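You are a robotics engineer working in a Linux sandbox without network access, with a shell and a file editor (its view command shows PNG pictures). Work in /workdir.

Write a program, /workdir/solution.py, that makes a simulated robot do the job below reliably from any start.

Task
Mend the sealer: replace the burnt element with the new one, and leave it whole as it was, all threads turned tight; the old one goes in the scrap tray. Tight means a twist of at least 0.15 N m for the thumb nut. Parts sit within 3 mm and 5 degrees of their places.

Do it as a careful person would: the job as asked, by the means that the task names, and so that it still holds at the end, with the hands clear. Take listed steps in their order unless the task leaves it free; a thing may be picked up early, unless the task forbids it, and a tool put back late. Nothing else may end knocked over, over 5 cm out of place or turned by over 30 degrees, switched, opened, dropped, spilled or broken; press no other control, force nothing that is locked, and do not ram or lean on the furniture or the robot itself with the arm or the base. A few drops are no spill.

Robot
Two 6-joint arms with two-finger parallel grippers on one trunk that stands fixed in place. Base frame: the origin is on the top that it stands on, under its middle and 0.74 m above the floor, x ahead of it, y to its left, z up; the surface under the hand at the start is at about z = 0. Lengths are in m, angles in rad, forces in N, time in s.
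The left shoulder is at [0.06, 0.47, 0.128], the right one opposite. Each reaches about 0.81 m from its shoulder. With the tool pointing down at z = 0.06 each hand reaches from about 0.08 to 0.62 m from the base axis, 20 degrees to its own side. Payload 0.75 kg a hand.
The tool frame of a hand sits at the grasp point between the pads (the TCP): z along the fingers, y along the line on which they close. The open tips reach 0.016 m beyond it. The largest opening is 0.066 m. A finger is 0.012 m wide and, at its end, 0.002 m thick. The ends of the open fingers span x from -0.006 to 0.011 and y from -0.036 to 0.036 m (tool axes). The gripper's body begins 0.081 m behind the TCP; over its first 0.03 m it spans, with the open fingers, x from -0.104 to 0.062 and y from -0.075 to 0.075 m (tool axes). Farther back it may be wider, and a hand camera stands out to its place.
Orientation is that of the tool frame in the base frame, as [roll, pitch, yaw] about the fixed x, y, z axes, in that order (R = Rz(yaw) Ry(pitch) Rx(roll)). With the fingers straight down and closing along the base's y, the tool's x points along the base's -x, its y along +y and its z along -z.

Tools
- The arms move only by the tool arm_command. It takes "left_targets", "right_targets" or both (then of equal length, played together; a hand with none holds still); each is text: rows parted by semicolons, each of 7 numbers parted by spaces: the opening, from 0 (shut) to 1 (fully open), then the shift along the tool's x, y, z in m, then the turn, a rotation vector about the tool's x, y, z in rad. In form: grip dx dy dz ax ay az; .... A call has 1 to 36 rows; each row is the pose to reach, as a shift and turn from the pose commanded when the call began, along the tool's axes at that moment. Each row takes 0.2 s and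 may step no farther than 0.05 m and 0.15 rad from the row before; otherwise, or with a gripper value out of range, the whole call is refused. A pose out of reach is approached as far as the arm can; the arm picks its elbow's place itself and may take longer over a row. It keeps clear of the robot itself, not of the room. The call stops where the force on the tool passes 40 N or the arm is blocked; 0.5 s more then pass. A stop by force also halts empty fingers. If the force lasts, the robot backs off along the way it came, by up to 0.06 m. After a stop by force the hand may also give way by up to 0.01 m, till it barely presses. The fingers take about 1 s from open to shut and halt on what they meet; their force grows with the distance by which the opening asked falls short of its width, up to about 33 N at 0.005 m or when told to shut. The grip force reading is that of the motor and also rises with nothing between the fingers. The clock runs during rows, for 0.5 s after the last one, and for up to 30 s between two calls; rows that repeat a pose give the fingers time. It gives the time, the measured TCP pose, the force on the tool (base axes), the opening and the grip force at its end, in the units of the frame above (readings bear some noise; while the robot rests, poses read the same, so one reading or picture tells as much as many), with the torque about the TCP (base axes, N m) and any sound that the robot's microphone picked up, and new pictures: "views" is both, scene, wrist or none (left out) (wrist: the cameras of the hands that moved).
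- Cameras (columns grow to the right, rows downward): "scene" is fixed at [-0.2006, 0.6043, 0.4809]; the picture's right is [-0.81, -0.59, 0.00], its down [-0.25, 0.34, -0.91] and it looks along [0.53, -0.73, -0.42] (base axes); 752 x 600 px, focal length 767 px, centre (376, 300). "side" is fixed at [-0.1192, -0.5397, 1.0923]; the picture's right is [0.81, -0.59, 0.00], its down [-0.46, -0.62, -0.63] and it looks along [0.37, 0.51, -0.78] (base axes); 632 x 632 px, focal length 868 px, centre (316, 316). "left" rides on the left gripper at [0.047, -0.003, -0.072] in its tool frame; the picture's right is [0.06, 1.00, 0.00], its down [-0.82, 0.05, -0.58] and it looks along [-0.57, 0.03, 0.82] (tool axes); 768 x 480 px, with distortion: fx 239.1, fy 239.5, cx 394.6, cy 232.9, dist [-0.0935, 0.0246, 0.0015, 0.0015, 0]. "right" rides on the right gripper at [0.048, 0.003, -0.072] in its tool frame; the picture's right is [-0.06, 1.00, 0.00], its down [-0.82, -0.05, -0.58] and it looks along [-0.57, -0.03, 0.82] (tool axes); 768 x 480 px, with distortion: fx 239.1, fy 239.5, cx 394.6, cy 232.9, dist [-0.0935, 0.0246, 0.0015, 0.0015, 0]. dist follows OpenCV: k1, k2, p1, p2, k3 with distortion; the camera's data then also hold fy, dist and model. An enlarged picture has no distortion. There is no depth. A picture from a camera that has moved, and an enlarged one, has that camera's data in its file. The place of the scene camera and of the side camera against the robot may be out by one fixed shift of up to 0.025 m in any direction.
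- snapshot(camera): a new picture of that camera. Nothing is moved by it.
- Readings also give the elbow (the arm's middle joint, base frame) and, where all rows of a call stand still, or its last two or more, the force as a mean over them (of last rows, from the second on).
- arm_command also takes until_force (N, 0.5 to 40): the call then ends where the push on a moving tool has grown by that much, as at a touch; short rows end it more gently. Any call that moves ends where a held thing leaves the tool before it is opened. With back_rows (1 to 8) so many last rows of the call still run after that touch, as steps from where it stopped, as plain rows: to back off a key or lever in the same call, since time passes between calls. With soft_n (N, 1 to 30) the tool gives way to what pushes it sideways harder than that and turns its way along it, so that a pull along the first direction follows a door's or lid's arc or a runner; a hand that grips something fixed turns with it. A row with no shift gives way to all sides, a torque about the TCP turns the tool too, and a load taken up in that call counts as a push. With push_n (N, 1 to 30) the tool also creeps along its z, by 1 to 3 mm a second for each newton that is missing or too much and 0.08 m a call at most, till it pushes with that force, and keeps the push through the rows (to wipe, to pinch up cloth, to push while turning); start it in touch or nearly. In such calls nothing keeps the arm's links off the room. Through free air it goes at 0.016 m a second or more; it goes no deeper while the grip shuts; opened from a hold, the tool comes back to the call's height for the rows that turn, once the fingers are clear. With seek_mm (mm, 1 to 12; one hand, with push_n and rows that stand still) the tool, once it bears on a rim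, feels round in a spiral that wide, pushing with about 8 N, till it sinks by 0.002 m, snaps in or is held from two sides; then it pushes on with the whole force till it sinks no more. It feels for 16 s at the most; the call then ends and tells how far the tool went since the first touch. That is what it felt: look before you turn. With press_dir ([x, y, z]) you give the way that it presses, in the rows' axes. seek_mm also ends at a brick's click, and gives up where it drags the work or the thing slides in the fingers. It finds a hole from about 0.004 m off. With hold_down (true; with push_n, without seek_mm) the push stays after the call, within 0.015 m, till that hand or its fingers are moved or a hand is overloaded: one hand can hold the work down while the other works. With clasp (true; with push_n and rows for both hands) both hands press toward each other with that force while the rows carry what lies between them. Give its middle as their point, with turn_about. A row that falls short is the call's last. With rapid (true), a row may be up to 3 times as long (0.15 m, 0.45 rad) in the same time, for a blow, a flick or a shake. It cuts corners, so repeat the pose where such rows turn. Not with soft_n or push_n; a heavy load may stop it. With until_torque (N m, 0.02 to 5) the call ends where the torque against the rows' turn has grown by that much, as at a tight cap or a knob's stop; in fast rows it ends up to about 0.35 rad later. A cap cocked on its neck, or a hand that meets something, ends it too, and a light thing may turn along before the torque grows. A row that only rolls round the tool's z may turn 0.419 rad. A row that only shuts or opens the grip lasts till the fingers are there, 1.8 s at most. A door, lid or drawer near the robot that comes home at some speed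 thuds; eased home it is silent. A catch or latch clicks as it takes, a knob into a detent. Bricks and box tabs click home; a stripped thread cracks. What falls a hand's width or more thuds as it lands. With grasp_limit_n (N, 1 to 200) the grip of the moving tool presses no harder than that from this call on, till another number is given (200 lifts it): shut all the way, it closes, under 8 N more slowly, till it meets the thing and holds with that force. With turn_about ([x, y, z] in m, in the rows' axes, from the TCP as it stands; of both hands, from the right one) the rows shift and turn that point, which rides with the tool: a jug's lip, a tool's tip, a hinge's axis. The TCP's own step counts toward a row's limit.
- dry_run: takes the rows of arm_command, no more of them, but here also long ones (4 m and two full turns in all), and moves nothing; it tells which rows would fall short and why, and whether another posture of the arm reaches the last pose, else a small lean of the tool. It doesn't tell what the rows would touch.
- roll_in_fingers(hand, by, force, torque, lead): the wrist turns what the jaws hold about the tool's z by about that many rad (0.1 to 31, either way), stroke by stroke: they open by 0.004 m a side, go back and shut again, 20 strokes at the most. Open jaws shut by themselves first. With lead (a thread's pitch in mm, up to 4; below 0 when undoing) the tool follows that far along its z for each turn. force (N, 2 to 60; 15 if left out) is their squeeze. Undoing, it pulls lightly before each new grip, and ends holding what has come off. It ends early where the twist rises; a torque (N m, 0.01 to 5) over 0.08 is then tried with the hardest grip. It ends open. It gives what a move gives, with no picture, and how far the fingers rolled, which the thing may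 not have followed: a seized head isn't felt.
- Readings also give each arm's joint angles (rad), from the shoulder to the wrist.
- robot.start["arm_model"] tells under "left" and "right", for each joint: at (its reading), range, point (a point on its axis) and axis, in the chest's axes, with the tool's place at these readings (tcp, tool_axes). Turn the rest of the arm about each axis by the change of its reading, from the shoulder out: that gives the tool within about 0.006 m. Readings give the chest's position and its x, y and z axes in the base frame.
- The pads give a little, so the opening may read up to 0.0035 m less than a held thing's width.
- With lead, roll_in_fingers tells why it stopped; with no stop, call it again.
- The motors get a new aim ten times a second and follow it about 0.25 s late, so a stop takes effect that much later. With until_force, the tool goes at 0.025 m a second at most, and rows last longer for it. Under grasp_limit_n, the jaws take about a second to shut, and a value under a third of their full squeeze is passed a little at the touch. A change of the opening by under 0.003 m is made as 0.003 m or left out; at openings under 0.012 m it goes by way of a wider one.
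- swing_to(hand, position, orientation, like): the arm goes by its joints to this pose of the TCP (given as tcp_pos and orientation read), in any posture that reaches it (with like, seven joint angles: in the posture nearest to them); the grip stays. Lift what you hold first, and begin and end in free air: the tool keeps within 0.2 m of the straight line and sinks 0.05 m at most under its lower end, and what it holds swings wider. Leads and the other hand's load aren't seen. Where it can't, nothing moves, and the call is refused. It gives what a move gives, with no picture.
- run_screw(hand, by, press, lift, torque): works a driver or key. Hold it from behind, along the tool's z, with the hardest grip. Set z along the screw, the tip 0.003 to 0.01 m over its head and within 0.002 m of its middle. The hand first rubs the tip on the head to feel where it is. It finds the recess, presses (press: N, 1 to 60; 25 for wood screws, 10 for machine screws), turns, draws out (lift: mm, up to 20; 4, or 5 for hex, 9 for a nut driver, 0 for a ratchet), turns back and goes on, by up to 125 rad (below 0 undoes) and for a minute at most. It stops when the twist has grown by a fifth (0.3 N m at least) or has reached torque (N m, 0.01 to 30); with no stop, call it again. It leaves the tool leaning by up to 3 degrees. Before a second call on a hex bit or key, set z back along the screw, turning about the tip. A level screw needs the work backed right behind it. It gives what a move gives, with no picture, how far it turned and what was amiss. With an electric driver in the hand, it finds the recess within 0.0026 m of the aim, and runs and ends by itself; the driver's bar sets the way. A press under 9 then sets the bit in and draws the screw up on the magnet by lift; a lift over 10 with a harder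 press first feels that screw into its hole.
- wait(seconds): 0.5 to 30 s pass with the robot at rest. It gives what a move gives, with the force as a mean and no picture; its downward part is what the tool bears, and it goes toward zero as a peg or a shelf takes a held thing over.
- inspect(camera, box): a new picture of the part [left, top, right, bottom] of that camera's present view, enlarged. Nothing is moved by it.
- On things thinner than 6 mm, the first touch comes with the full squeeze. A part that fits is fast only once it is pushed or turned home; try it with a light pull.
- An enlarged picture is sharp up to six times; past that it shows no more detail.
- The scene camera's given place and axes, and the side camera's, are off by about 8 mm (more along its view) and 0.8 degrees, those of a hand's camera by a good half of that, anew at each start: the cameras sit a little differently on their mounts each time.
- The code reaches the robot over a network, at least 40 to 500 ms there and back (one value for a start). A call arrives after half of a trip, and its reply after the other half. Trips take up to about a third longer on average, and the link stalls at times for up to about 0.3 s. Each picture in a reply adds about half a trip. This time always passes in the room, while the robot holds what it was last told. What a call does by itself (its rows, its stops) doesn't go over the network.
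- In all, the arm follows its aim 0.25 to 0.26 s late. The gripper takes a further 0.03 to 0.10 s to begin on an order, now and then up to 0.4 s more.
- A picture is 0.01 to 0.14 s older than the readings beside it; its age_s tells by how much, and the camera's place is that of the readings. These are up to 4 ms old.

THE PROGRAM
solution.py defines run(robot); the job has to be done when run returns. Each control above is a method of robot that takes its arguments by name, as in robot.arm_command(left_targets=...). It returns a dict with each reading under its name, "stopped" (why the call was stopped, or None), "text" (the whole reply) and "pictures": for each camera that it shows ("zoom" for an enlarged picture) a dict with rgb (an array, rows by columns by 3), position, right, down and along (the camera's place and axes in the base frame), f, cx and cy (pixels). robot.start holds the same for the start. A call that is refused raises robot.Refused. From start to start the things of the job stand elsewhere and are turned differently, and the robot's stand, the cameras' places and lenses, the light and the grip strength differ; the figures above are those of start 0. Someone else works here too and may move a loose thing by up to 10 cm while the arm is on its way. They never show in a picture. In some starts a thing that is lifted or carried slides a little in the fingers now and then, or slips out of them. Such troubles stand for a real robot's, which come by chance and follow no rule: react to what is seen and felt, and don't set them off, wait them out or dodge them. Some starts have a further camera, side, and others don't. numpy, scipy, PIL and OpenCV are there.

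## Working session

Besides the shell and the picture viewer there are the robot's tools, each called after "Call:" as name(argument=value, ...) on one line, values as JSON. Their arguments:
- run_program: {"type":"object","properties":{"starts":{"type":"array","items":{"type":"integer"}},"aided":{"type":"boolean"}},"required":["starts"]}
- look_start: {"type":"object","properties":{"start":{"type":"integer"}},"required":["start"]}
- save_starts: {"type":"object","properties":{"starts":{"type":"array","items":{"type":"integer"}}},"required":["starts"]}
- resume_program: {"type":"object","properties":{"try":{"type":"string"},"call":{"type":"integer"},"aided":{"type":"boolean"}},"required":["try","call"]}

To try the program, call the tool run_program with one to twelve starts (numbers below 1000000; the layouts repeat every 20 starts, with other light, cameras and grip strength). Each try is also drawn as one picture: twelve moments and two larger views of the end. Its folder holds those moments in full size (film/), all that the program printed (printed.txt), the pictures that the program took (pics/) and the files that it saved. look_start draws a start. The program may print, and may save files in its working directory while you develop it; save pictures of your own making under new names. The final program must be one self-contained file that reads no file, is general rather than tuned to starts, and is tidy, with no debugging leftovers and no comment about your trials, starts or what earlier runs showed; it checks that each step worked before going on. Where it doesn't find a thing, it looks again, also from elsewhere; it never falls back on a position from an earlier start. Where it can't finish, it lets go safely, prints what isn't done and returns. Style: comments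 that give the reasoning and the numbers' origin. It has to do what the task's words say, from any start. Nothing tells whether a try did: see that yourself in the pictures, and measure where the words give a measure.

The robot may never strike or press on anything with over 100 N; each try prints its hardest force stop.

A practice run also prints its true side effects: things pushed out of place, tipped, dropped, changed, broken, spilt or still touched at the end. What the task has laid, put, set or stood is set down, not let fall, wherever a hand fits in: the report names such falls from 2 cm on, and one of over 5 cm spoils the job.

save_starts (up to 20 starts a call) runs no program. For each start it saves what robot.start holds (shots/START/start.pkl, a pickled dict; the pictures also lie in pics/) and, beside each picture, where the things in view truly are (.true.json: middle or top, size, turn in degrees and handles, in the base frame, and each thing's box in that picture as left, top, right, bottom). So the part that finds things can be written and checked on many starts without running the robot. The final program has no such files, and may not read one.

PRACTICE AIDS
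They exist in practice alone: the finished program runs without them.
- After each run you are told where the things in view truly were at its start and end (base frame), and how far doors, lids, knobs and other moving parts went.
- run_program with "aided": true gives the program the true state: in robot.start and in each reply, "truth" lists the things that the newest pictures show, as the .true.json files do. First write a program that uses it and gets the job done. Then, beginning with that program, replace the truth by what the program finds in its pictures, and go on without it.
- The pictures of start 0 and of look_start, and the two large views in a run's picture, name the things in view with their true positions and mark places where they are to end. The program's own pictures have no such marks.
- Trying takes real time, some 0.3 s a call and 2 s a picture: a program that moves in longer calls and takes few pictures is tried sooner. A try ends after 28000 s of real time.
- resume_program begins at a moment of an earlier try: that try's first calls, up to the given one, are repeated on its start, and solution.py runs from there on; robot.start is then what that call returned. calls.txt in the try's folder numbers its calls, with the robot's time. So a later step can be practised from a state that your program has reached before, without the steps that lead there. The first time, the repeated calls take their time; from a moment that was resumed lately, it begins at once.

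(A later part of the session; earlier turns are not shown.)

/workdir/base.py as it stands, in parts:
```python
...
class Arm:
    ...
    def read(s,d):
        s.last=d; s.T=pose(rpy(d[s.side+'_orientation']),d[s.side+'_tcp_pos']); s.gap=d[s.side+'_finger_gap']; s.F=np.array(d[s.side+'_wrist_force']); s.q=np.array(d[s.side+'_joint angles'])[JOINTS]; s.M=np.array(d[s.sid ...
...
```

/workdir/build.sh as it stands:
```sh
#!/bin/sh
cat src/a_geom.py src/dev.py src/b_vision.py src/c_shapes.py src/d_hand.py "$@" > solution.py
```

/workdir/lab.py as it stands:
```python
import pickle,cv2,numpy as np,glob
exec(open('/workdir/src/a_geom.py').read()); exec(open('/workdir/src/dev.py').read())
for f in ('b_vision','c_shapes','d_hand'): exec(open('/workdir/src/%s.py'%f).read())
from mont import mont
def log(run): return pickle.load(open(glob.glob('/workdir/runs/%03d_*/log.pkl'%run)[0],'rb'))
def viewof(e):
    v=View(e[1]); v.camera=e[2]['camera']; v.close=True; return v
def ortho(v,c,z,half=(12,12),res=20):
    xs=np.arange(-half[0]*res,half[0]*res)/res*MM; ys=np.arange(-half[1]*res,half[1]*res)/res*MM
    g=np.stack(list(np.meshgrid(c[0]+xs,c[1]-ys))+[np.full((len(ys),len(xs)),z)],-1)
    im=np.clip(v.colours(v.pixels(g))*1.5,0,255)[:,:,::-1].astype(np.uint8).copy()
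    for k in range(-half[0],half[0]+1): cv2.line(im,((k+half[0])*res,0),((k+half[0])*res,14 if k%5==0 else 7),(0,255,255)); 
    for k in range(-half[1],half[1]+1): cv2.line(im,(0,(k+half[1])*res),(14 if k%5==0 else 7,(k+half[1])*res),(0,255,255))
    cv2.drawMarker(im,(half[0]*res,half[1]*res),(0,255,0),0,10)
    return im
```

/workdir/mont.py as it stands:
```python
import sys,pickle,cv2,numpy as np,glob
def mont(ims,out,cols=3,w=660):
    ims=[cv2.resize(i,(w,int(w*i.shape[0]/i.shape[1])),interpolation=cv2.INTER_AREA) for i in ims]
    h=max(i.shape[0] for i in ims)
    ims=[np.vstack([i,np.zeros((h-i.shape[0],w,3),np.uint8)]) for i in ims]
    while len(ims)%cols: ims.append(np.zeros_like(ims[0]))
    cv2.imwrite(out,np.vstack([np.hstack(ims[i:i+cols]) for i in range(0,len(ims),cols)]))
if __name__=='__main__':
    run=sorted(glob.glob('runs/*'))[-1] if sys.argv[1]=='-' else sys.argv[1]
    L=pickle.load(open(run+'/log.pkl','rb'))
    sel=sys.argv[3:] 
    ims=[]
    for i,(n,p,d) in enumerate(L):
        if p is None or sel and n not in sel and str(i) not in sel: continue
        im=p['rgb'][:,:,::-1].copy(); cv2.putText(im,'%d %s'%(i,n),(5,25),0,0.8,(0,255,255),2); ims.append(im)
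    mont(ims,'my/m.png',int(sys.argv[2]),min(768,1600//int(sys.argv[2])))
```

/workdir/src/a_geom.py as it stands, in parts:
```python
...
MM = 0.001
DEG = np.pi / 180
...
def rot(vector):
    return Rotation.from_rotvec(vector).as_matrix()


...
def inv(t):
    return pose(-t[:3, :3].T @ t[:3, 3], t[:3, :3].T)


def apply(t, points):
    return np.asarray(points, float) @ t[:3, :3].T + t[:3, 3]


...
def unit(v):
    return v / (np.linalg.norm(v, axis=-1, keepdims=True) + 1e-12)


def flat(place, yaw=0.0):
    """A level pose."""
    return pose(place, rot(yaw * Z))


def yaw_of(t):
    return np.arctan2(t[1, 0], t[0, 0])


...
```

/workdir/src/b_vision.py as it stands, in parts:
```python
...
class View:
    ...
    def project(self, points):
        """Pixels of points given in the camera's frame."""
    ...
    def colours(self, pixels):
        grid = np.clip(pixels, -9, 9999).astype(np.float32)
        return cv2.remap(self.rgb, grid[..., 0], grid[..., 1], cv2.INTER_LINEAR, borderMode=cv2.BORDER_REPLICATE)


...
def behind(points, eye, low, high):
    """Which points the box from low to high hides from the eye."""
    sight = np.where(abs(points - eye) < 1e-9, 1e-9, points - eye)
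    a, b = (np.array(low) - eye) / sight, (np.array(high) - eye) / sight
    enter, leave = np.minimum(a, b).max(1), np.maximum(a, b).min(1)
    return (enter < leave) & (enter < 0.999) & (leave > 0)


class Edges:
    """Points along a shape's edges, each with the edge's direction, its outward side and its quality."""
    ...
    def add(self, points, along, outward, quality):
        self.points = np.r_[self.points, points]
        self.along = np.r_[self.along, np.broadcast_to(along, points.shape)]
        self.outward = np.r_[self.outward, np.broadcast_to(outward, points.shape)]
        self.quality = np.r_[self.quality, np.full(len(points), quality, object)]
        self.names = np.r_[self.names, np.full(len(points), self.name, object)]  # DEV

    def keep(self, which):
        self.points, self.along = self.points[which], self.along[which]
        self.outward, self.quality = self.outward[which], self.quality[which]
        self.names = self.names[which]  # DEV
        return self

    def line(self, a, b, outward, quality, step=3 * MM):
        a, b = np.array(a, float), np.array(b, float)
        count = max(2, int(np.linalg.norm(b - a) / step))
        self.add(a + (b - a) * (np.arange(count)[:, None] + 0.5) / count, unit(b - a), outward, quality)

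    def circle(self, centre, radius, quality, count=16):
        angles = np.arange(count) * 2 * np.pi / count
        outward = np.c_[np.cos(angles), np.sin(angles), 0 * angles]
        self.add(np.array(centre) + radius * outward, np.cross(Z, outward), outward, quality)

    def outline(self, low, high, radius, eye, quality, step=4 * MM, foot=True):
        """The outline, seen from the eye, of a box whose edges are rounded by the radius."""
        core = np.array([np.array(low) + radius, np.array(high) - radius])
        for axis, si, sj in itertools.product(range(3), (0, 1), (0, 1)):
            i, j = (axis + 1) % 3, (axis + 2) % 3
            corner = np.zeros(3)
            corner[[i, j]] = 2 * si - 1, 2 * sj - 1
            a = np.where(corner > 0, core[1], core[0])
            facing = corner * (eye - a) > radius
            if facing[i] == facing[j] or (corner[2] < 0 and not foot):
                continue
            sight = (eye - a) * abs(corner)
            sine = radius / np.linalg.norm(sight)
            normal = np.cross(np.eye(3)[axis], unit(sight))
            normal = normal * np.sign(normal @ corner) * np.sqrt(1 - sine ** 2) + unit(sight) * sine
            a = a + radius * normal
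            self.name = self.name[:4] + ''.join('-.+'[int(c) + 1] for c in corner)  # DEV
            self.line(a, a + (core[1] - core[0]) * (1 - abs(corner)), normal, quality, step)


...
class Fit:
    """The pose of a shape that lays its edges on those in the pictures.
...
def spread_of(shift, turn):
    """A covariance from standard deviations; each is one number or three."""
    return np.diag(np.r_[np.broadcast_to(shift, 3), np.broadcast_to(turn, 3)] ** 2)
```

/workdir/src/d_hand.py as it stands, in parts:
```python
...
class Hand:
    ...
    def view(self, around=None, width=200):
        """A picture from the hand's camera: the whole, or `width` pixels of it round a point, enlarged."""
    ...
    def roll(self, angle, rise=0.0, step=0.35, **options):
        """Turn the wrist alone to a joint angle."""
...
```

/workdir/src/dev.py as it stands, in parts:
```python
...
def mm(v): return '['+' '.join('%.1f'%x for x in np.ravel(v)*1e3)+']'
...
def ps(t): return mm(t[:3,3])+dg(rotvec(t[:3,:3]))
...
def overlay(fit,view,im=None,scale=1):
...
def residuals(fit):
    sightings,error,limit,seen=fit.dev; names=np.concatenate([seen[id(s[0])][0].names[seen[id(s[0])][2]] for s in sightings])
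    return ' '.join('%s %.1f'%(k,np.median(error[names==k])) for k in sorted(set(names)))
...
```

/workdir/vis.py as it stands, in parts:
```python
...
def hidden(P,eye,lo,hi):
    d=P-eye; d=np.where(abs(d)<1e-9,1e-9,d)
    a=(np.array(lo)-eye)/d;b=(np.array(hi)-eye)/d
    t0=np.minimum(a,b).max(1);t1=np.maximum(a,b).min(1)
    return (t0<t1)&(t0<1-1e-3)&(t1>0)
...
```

```bash
cd /workdir; cp -r src src_old; python3 - <<'E'
s=open('src/b_vision.py').read()
s=s.replace('''    def keep(self, which):
        self.points, self.along = self.points[which], self.along[which]
        self.outward, self.quality = self.outward[which], self.quality[which]
        self.names = self.names[which]  # DEV
        return self
''','''    def keep(self, which):
        self.points, self.along = self.points[which], self.along[which]
        self.outward, self.quality = self.outward[which], self.quality[which]
        self.names = self.names[which]  # DEV
        return self

    def include(self, other, placed):
        self.add(apply(placed, other.points), other.along @ placed[:3, :3].T, other.outward @ placed[:3, :3].T, other.quality)
        self.names[len(self.names) - len(other.names):] = other.names  # DEV
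''')
s=s.replace('''    def circle(self, centre''','''    def rectangle(self, low, high, height, quality, step=4 * MM):
        corners = np.array([[low[0], low[1], height], [high[0], low[1], height],
                            [high[0], high[1], height], [low[0], high[1], height]])
        for a, b in zip(corners, np.roll(corners, -1, 0)):
            self.name = self.name[:4] + ''.join('-.+'[int(c) + 1] for c in np.round(np.cross(unit(b - a), Z)))  # DEV
            self.line(a, b, np.cross(unit(b - a), Z), quality, min(step, np.linalg.norm(b - a) / 6))

    def circle(self, centre''')
s=s.replace("self.line(a, a + (core[1] - core[0]) * (1 - abs(corner)), normal, quality, step)","length = (core[1] - core[0]) * (1 - abs(corner))\n            if length.max() > step:\n                self.line(a, a + length, normal, quality, min(step, length.max() / 8))")
s+='''
def search(view, edges, expected, radius, swing, blur, hidden):
    """The level poses at which an outline, laid at the expected height, best matches a picture.

    They lie within `radius` and `swing` of the expected pose and are good to about `blur`. Each edge point
    votes with the step in its quality across the edge; the votes are capped so that no one stark edge wins."""
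    cell, span = blur / 1.5, np.linalg.norm(edges.points[:, :2], axis=1).max()
    n, rim = int(radius / cell), int((span + blur) / cell) + 2
    ticks = np.arange(-n - rim, n + rim + 1) * cell
    grid = expected[:3, 3] + ticks[:, None, None] * X + ticks[None, :, None] * Y
    pixels = view.pixels(grid)
    clear = view.clear(pixels) & ~hidden(grid.reshape(-1, 3)).reshape(grid.shape[:2])
    rgb = cv2.blur(view.colours(pixels), (2, 2), anchor=(0, 0)) if False else view.colours(pixels)
    values = {quality: np.where(clear, quality(rgb), np.nan).astype(np.float32) for quality in set(edges.quality)}
    edges.keep(slice(None, None, max(1, len(edges.points) // 70)))
    steps = int(swing * span / blur)
    best, best_yaw = np.full((2, 2 * n + 1, 2 * n + 1), -1.0)
    for yaw in yaw_of(expected) + np.linspace(-swing, swing, 2 * steps + 1) * (steps > 0):
        inner, outer = (np.round((edges.points + side * blur * edges.outward) @ rot(yaw * Z).T / cell).astype(int) + rim
                        for side in (-1, 1))
        score = np.zeros(best.shape, np.float32)
        for quality, (i, j, _), (k, m, _) in zip(edges.quality, inner, outer):
            step = values[quality][i:i + 2 * n + 1, j:j + 2 * n + 1] - values[quality][k:k + 2 * n + 1, m:m + 2 * n + 1]
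            score += np.where(step == step, np.clip(step, -0.08, 0.08), 0)
        best_yaw[score > best] = yaw
        best = np.maximum(best, score)
    poses = []
    for _ in range(4):
        i, j = np.unravel_index(best.argmax(), best.shape)
        poses.append(flat(grid[i + rim, j + rim], best_yaw[i, j]))
        best[max(0, i - 4):i + 5, max(0, j - 4):j + 5] = -1
    return poses

'''
s=s.replace("cv2.blur(view.colours(pixels), (2, 2), anchor=(0, 0)) if False else view.colours(pixels)","view.colours(pixels)")
open('src/b_vision.py','w').write(s)
E
cat > src/c_shapes.py <<'E'

# ---------------------------------------------------------------------------------------------
# The shapes, as measured in enlarged pictures. The sealer's frame lies on the table under the middle
# of the element: y runs along the element away from the hinge, the studs are toward -x. A loose
# part's frame lies in the middle of its top, with y along its length.
# ---------------------------------------------------------------------------------------------

def box(x, y, z):
    """The low and the high corner, from three ranges in mm."""
    return np.array([x, y, z], float).T * MM


BODY = box((-54, 42), (-193, 143), (4, 58))
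STUDS = np.array([[-34, -70, 0], [-34, 70, 0]]) * MM
STUD_TOP, PIN_TOP = 72 * MM, 71.3 * MM
ELEMENT = box((-7, 7), (-98, 98), (-9, 0))
ELEMENT_HOLES = np.array([[0, -88, 0], [0, 88, 0]]) * MM
CHANNEL = box((-12.4, 12.4), (-102, 102), (-19, 0))
FLANGE = box((-50, -12.4), (-102, 102), (-19, -16.5))
COVER_HOLES = STUDS + FLANGE[1, 2] * Z
NUT = box((-13, 13), (-13, 13), (-18, 0))
TRAY = box((-50, 50), (-125, 125), (-25, 0))
TRAY_FLOOR = 4 * MM

# In the tool's frame, for the finger on the +y side of shut jaws.
TIP = 16 * MM
TIP_CORNERS = np.array([[8.7, -0.3, 16], [-1.35, -0.3, 16], [8.7, 1.26, 16]]) * MM
FINGER_HULLS = [np.array(h) * MM for h in (
    [[8.7, 0, 16], [-1.4, 0, 16], [8.7, 1.6, 16], [15.6, 18, -20], [-28, 6.8, -60], [-28, 30, -60], [23, 30, -60]],
    [[16, 7, -27], [16, 30, -27], [22, 7, -60], [22, 50, -60], [20, 40, -39], [-28, 7, -60], [-28, 50, -60]])]


def finger_edges(gap):
    edges = Edges()
    for side in (-1, 1):
        mirror = np.array([1, side, 1])
        front, back, outer = TIP_CORNERS + gap / 2 * Y
        for a, b, outward in ((front, back, [0, -1, 0.3]),
                              (outer, outer + np.array([4.87, 11.43, -25]) * MM, [0.3, 1, 0.3]),
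                              (back, back + np.array([-8.88, 2.49, -25]) * MM, [-0.3, -1, 0])):
            edges.line(a * mirror, b * mirror, outward * mirror, dark, 0.7 * MM)
    return edges


def sealer_edges(eye):
    """The blue body, the steel rail under the element, and the studs."""
    edges = Edges()
    edges.name = 'body'  # DEV
    edges.outline(*BODY, 5 * MM, eye, blue, foot=False)
    edges.name = 'rail'  # DEV
    edges.rectangle((-5 * MM, -98 * MM), (5 * MM, 98 * MM), 64 * MM, warm, 6 * MM)
    for stud in STUDS:
        away = unit((stud - eye) * (X + Y))
        across = np.cross(Z, away)
        edges.name = 'stud'  # DEV
        for side in (across, -across):
            edges.line(stud + 2.9 * MM * side + 60 * MM * Z, stud + 2.9 * MM * side + 69 * MM * Z, side, warm, 1.5 * MM)
        # The tip is chamfered: from above its shoulder is the outline, from a slant its flat end.
        steep = np.linalg.norm((stud - eye)[:2]) < 0.45 * (eye[2] - STUD_TOP)
        radius, height = (2.9 * MM, STUD_TOP - 2 * MM) if steep else (2 * MM, STUD_TOP)
        outward = np.array([rot(angle * Z) @ away for angle in np.linspace(-0.8, 0.8, 6)])
        edges.name = 'stip%d' % steep  # DEV
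        edges.add(stud + radius * outward + height * Z, np.cross(Z, outward), outward, warm)
    return edges


def cover_edges(eye):
    """The orange strip on the channel, and the steel flange with its two holes."""
    edges = Edges()
    edges.name = 'cstr'  # DEV
    edges.outline(CHANNEL[0] * (X + Y) - 1.6 * MM * Z, CHANNEL[1], 0.5 * MM, eye, warm)
    low, high = FLANGE
    corners = np.array([[high[0], low[1]], low[:2], [low[0], high[1]], high[:2]])
    for a, b, outward in zip(corners, corners[1:], (-Y, -X, Y)):
        edges.name = 'cfl' + ''.join('-.+'[int(c) + 1] for c in outward)  # DEV
        edges.line([*a, high[2]], [*b, high[2]], outward, light, 4 * MM)
    edges.name = 'chole'  # DEV
    for hole in COVER_HOLES:
        edges.circle(hole, 4 * MM, dark)
    return edges.keep(~behind(edges.points, eye, CHANNEL[0] + MM, CHANNEL[1] - MM))


def element_edges(quality):
    """A bar with a darker ribbon along its top and a hole near each end."""
    def shape(eye):
        edges = Edges()
        edges.name = 'etop'  # DEV
        edges.rectangle(*ELEMENT, 0, quality)
        edges.name = 'erib'  # DEV
        edges.rectangle((-1.5 * MM, -83 * MM), (1.5 * MM, 83 * MM), 0, dark, 6 * MM)
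        edges.name = 'ehole'  # DEV
        for hole in ELEMENT_HOLES:
            edges.circle(hole, 2.75 * MM, dark)
        return edges
    return shape


def nut_edges(eye):
    """The top of a twelve-sided brass knob, and its dark bore."""
    edges = Edges()
    angles = np.arange(13) * np.pi / 6
    corners = NUT[1, 0] * np.c_[np.cos(angles), np.sin(angles), 0 * angles]
    for a, b in zip(corners, corners[1:]):
        edges.name = 'top%d' % ((eye - a) @ (a + b) > 0)  # DEV
        edges.line(a, b, unit(a + b), warm, 1.1 * MM)
    edges.name = 'bore'  # DEV
    edges.circle((0, 0, 0), 3.3 * MM, dark, 24)
    return edges


def tray_edges(eye):
    edges = Edges()
    edges.name = 'tray'  # DEV
    edges.outline(*TRAY, 3 * MM, eye, dark, 6 * MM, foot=False)
    return edges

E
cat > t8.py <<'E'
from lab import *
import time
A=log(12); B=log(11); C=log(10); D=log(8)
def blockfingers(v,e):
    seat=inv(e[2]['tool'])@v.camera; blocked=np.zeros(v.blocked.shape,np.uint8)
    for hull, side in itertools.product(FINGER_HULLS, (-1, 1)):
        corners = v.project(apply(inv(seat), (hull + e[2]['gap'] / 2 * Y) * [1, side, 1]))
        cv2.fillConvexPoly(blocked, cv2.convexHull(corners.astype(np.int32)), 1)
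    rim = int(v.focal[0] / 239 * 2 + 1) * 2 + 1
    v.blocked = cv2.dilate(blocked, np.ones((rim, rim), np.uint8)) > 0; return v
def V(e): return blockfingers(viewof(e),e)
def hid(shape,P,boxes):
    def f(eye):
        e=shape(eye)
        for Q,b in boxes:
            t=inv(Q)@P; e.keep(~behind(apply(t,e.points),apply(t,eye),b[0]-MM,b[1]+MM))
        return e
    return f
I=np.eye(4); CV=flat([0,0,.077]); EL=flat([0,0,.073]); ims=[]
def go(e,shape,P,boxes=[],sp=spread_of(2*MM,.02),reach=8):
    v=V(e); t=time.time(); f=Fit([v],hid(shape,P,boxes),P,sp,reach)
    print(e[0],ps(inv(P)@f.pose),'%.2f %d %.2fs'%(f.share,f.count,time.time()-t),residuals(f)); ims.append(overlay(f,v)); return f
if __name__=='__main__':
    for i in (15,17,19): go(A[i],sealer_edges,I)
    for i in (13,15,17,19): go(B[i],sealer_edges,I,[(EL,ELEMENT)])
    for i in (13,15,17): go(B[i],element_edges(warm),EL)
    go(A[4],element_edges(warm),EL)
    for e in (B[0],B[2],C[35],C[37],D[0]): go(e,cover_edges,CV)
    go(B[13],cover_edges,flat([-.108,-.001,.019]))
    go(B[17],element_edges(light),flat([.111,.05,.025],-5*DEG))
    go(B[15],element_edges(light),flat([.111,.05,.025],-5*DEG))
    go(A[14],tray_edges,flat([.03,.24,.025],90*DEG))
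    mont(ims,'my/m.png',4,500)
E
python3 t8.py
```

```text
bare [0.2 -0.9 0.2][0.1 -0.3 -0.0] 0.99 264 0.03s body+.+ -0.0 body-.+ -0.1 body.++ 0.1 rail+.. 0.2 rail-.. 0.2 rail.+. 0.2 rail.-. 0.2 stip0 0.0 stud -0.1
bare [0.1 -0.5 -0.1][0.2 -0.2 -0.1] 1.00 139 0.02s body+.+ -0.0 body-.+ -0.0 body.++ 0.0 rail+.. 0.2 rail-.. -0.1 rail.+. -0.3 stip0 0.3 stud 0.1
bare [-0.2 -0.0 -0.1][0.1 -0.4 -0.1] 0.98 127 0.02s body+.+ 0.2 body-+. -0.1 body.++ 0.0 body.-+ -0.8 rail+.. -0.1 rail-.. 0.3 rail.+. 0.4 rail.-. -0.2 stip0 0.2 stud -0.1
bare [0.3 -0.9 0.2][0.1 -0.4 -0.0] 1.00 181 0.02s body+.+ -0.1 body-.+ -0.0 body.++ 0.0 stip0 -0.1 stip1 0.1 stud 0.0
bare [0.2 -0.3 0.0][0.1 -0.4 -0.1] 1.00 121 0.02s body+.+ -0.0 body-.+ -0.0 body.++ 0.0 stip0 -0.1 stud -0.1
bare [-0.1 -0.3 0.2][0.1 -0.2 0.0] 0.92 97 0.02s body+.+ 0.1 body-+. -0.1 body--. 0.1 body.++ 0.1 body.-+ -0.0 stip0 0.1 stip1 -0.7 stud -0.1
bare [0.1 -0.2 -0.0][0.0 -0.3 0.0] 0.95 106 0.02s body+.+ -0.1 body-+. 0.1 body--. -0.1 body.++ 0.1 body.-+ 0.3 stip0 -0.1 stip1 -0.3 stud -0.1
bare [-0.1 -1.1 0.2][0.0 -0.0 0.2] 0.97 201 0.02s ehole -0.4 erib+.. -0.2 erib-.. -0.1 erib.+. 0.0 erib.-. -0.0 etop+.. 0.1 etop-.. 0.0 etop.+. -0.1 etop.-. 0.2
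bare [-0.2 -0.2 -0.3][-0.1 -0.0 0.1] 0.98 130 0.02s ehole -0.4 erib+.. -0.1 erib-.. -0.1 erib.+. 0.1 etop+.. 0.1 etop-.. 0.1 etop.+. -0.1
bare [-0.5 -0.3 0.2][-0.0 -0.0 0.2] 0.99 136 0.02s ehole -0.3 erib+.. 0.2 erib-.. -0.4 erib.+. -0.1 erib.-. 0.4 etop+.. -0.1 etop-.. 0.1 etop.+. 0.0 etop.-. -0.2
gripped [0.7 0.7 0.4][-0.2 0.0 0.0] 0.96 154 0.02s ehole -0.4 erib+.. -0.0 erib-.. -0.2 erib.+. 0.1 erib.-. 0.1 etop+.. -0.0 etop-.. 0.4 etop.-. -0.2
above [-0.3 0.5 -0.1][0.0 -0.3 0.1] 0.97 141 0.02s cfl-.. -0.1 cfl.+. 0.1 chole -0.2 cstr+.+ 0.1 cstr-.+ 0.1 cstr.++ -0.2
gripped [-0.3 -0.5 -0.1][0.1 -0.5 -1.6] 0.96 96 0.02s cfl-.. -0.0 cstr+.+ 0.1 cstr-.+ 0.1 cstr.++ -0.1
bare [-0.0 0.0 -0.1][-0.2 -0.3 -0.4] 0.95 102 0.02s cfl-.. -0.1 cfl.-. 0.2 chole 0.1 cstr+.+ 0.1 cstr-.- 0.4 cstr.-+ -0.3
bare [-0.0 -0.0 -0.0][-0.0 0.2 -0.1] 0.74 114 0.02s cfl-.. -0.1 cfl.+. -0.1 cfl.-. 0.0 chole 0.2 cstr+.+ -0.0 cstr-.- 1.8 cstr.++ -1.1 cstr.-+ 0.1
first [-0.2 0.4 -0.3][-0.3 -0.2 0.0] 0.82 155 0.02s cfl-.. -0.2 cfl.+. 0.3 cfl.-. 0.2 cstr+.+ -0.1 cstr-.- 0.3 cstr.++ 0.0 cstr.-+ 0.1
bare [-0.8 -0.2 -1.5][0.3 -0.3 0.6] 1.00 119 0.02s cfl-.. 0.0 cfl.-. -0.1 chole -0.0 cstr+.- -0.4 cstr-.+ -0.7 cstr.++ -0.2 cstr.-+ -0.1
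bare [0.6 -0.5 0.6][-0.1 -0.2 -0.1] 0.99 162 0.02s ehole -0.4 erib+.. 0.4 erib-.. -0.0 erib.+. -0.1 etop+.. -0.0 etop-.. 0.2 etop.+. -0.0
bare [1.2 -1.7 1.0][0.0 -0.1 0.0] 1.00 127 0.02s ehole -0.1 erib+.. 0.3 erib-.. -0.2 erib.-. 0.2 etop+.. -0.0 etop-.. 0.2 etop.-. -0.0
left [1.3 -0.0 -1.7][0.1 -0.1 0.1] 0.96 49 0.01s tray+.+ -0.0 tray-.+ -0.1 tray.++ 0.0
```

View /workdir/my/m.png

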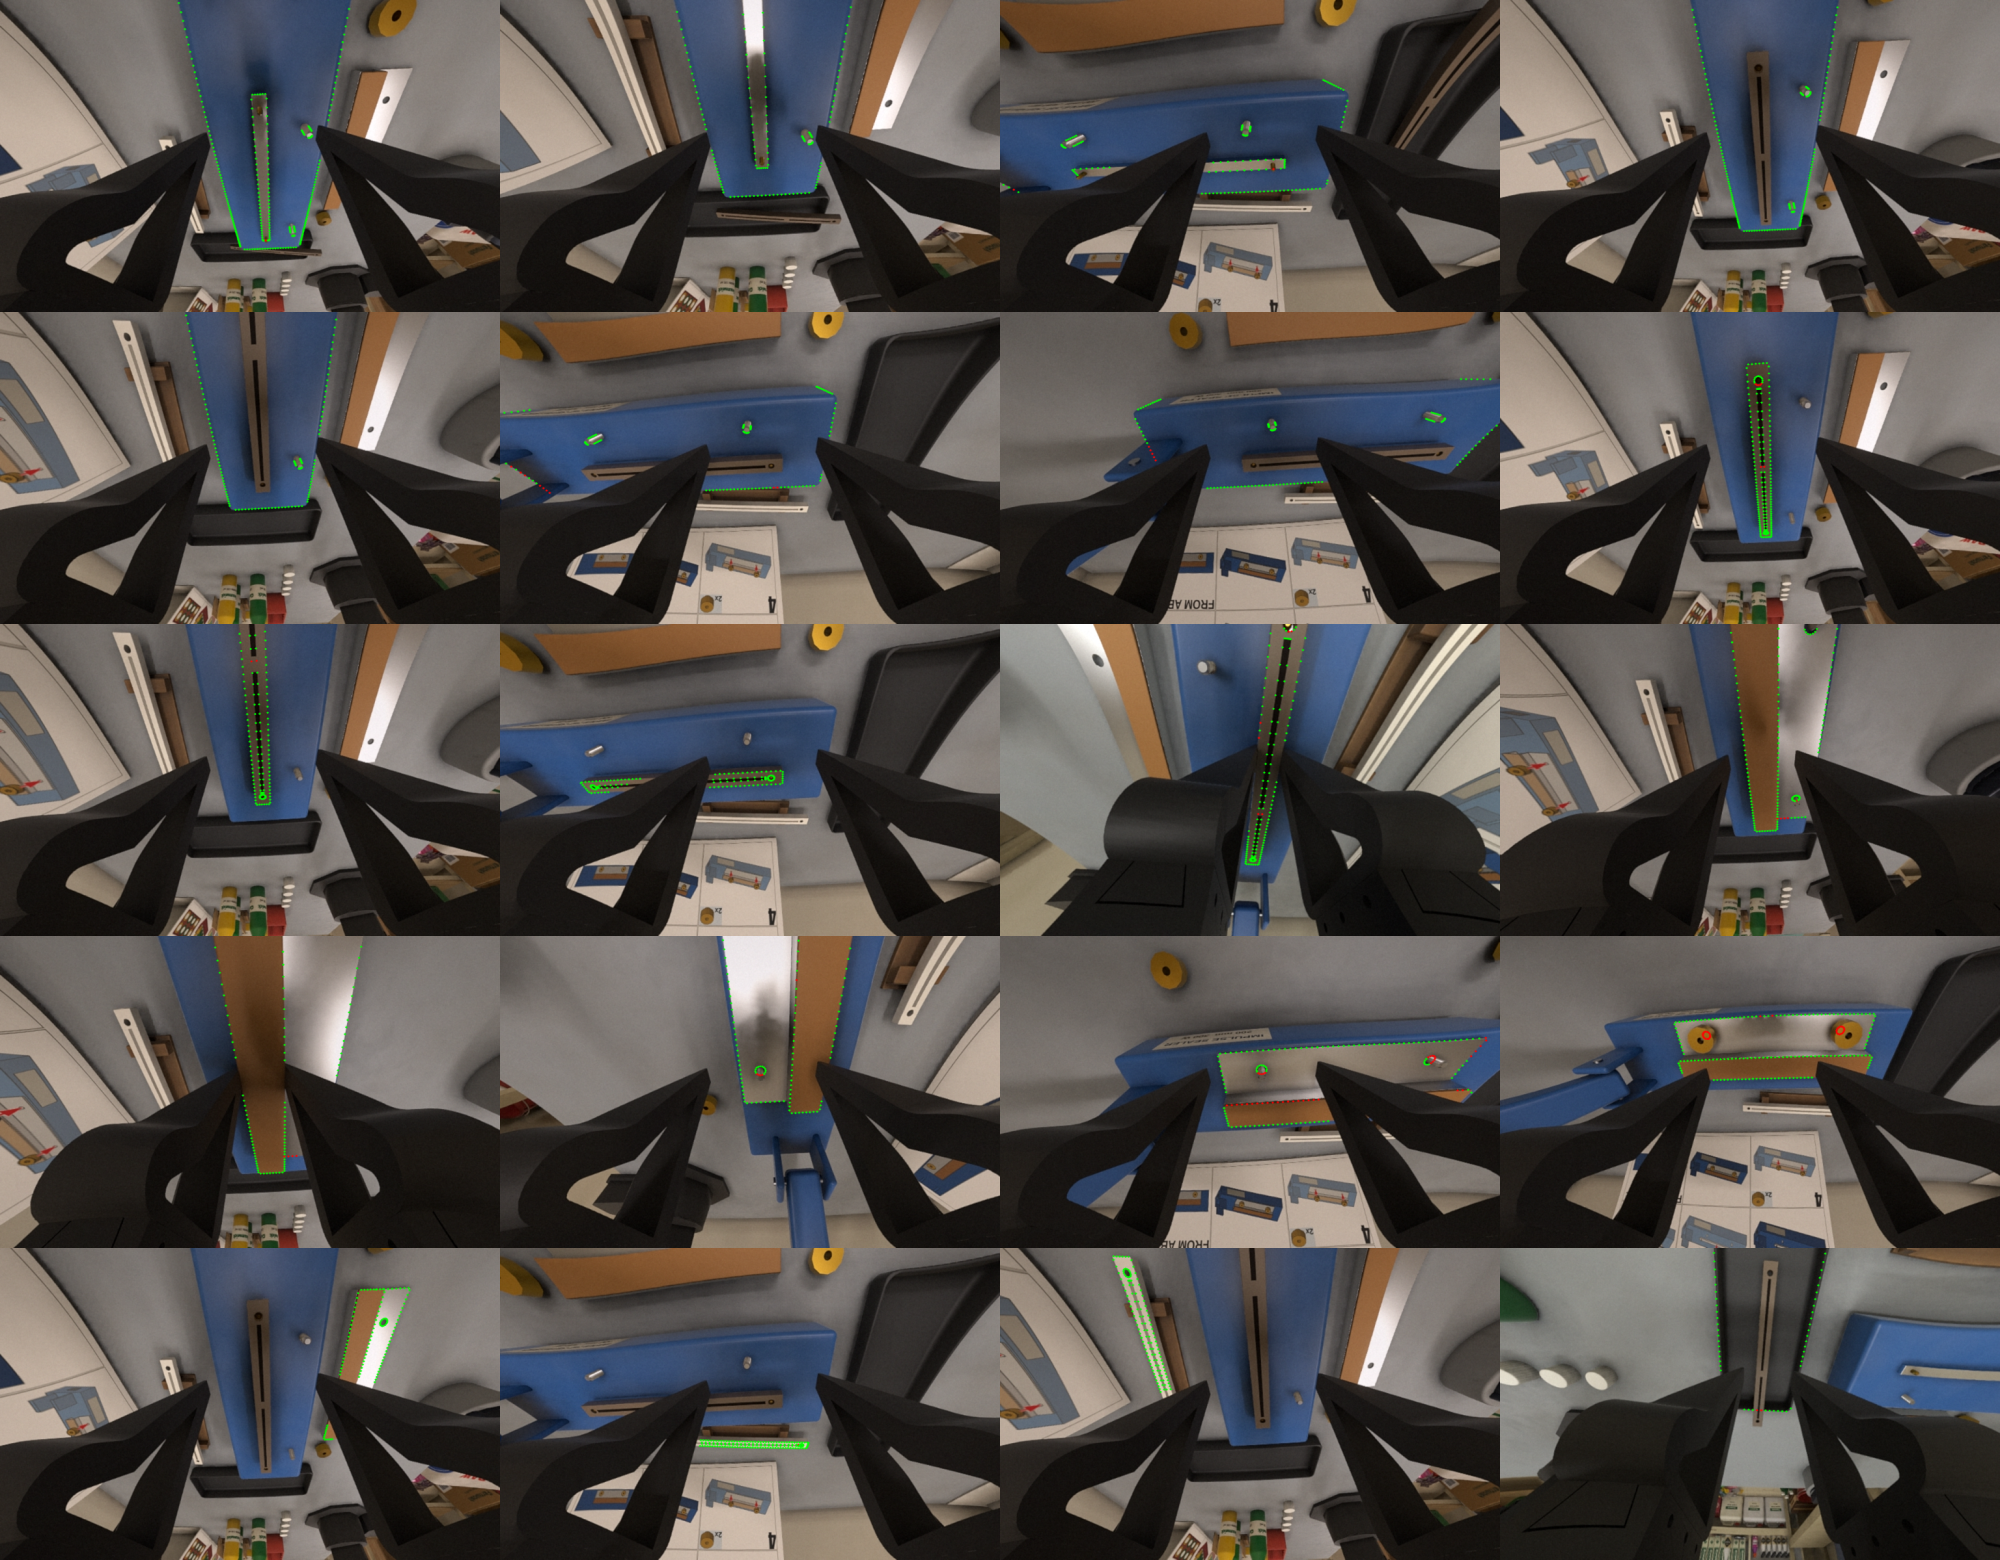

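```bash
cd /workdir; ls; ls runs; wc -l src/*.py x*.py; cat build.sh; cat src/a_geom.py
```

```text
base.py
build.sh
kin.py
lab.py
last.sh
lib0.py
mod0.py
mont.py
my
pics
runs
shots
solution.py
src
src_old
start0
t1.py
t2.py
t3.py
t4.py
t5.py
t6.py
t7.py
t8.py
vis.py
x0.py
x1.py
x2.py
x3.py
x4.py
x5.py
002_start13
002_start19
002_start3
003_start3
004_start3
005_start3
005_start6
006_start3
007_start3
008_start3
009_start3
010_start3
011_start3
012_start3
   90 src/a_geom.py
  263 src/b_vision.py
  116 src/c_shapes.py
  291 src/d_hand.py
   57 src/dev.py
   27 x0.py
   40 x1.py
   20 x2.py
   30 x3.py
   19 x4.py
   23 x5.py
  976 total
#!/bin/sh
cat src/a_geom.py src/dev.py src/b_vision.py src/c_shapes.py src/d_hand.py "$@" > solution.py
import itertools

import cv2
import numpy as np
from scipy.ndimage import gaussian_filter1d
from scipy.spatial.transform import Rotation

MM = 0.001
DEG = np.pi / 180
X, Y, Z = np.eye(3)


class Trouble(Exception):
    """A step did not work and cannot be put right."""


# ---------------------------------------------------------------------------------------------
# Poses (4 x 4 matrices)
# ---------------------------------------------------------------------------------------------

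def rot(vector):
    return Rotation.from_rotvec(vector).as_matrix()


def rotvec(matrix):
    return Rotation.from_matrix(matrix).as_rotvec()


def pose(place=(0, 0, 0), axes=np.eye(3)):
    result = np.eye(4)
    result[:3, :3] = axes
    result[:3, 3] = place
    return result


def squared_up(axes):
    """The rotation nearest to three rounded axes, given as rows."""
    u, _, v = np.linalg.svd(np.array(axes, float).T)
    return u @ v


def inv(t):
    return pose(-t[:3, :3].T @ t[:3, 3], t[:3, :3].T)


def apply(t, points):
    return np.asarray(points, float) @ t[:3, :3].T + t[:3, 3]


def small(six):
    """The pose for a shift and a rotation vector."""
    return pose(six[:3], rot(six[3:]))


def six(t):
    return np.r_[t[:3, 3], rotvec(t[:3, :3])]


def twist(a, b):
    """Shift and turn from pose a to pose b, along the axes of their common frame."""
    return np.r_[b[:3, 3] - a[:3, 3], rotvec(b[:3, :3] @ a[:3, :3].T)]


def raised(t, height):
    return pose(height * Z) @ t


def unit(v):
    return v / (np.linalg.norm(v, axis=-1, keepdims=True) + 1e-12)


def flat(place, yaw=0.0):
    """A level pose."""
    return pose(place, rot(yaw * Z))


def yaw_of(t):
    return np.arctan2(t[1, 0], t[0, 0])


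def tilt_of(t):
    return np.arccos(np.clip(t[2, 2], -1, 1))


def downward(place, yaw=0.0, lean=0.0):
    """Tool pose with the fingers down. At yaw 0 they close along y and the camera looks toward +x;
    lean swings the fingertips away from the camera's side, about the line on which they close."""
    return pose(place, rot(yaw * Z) @ np.diag([-1.0, 1.0, -1.0]) @ rot(-lean * Y))
```

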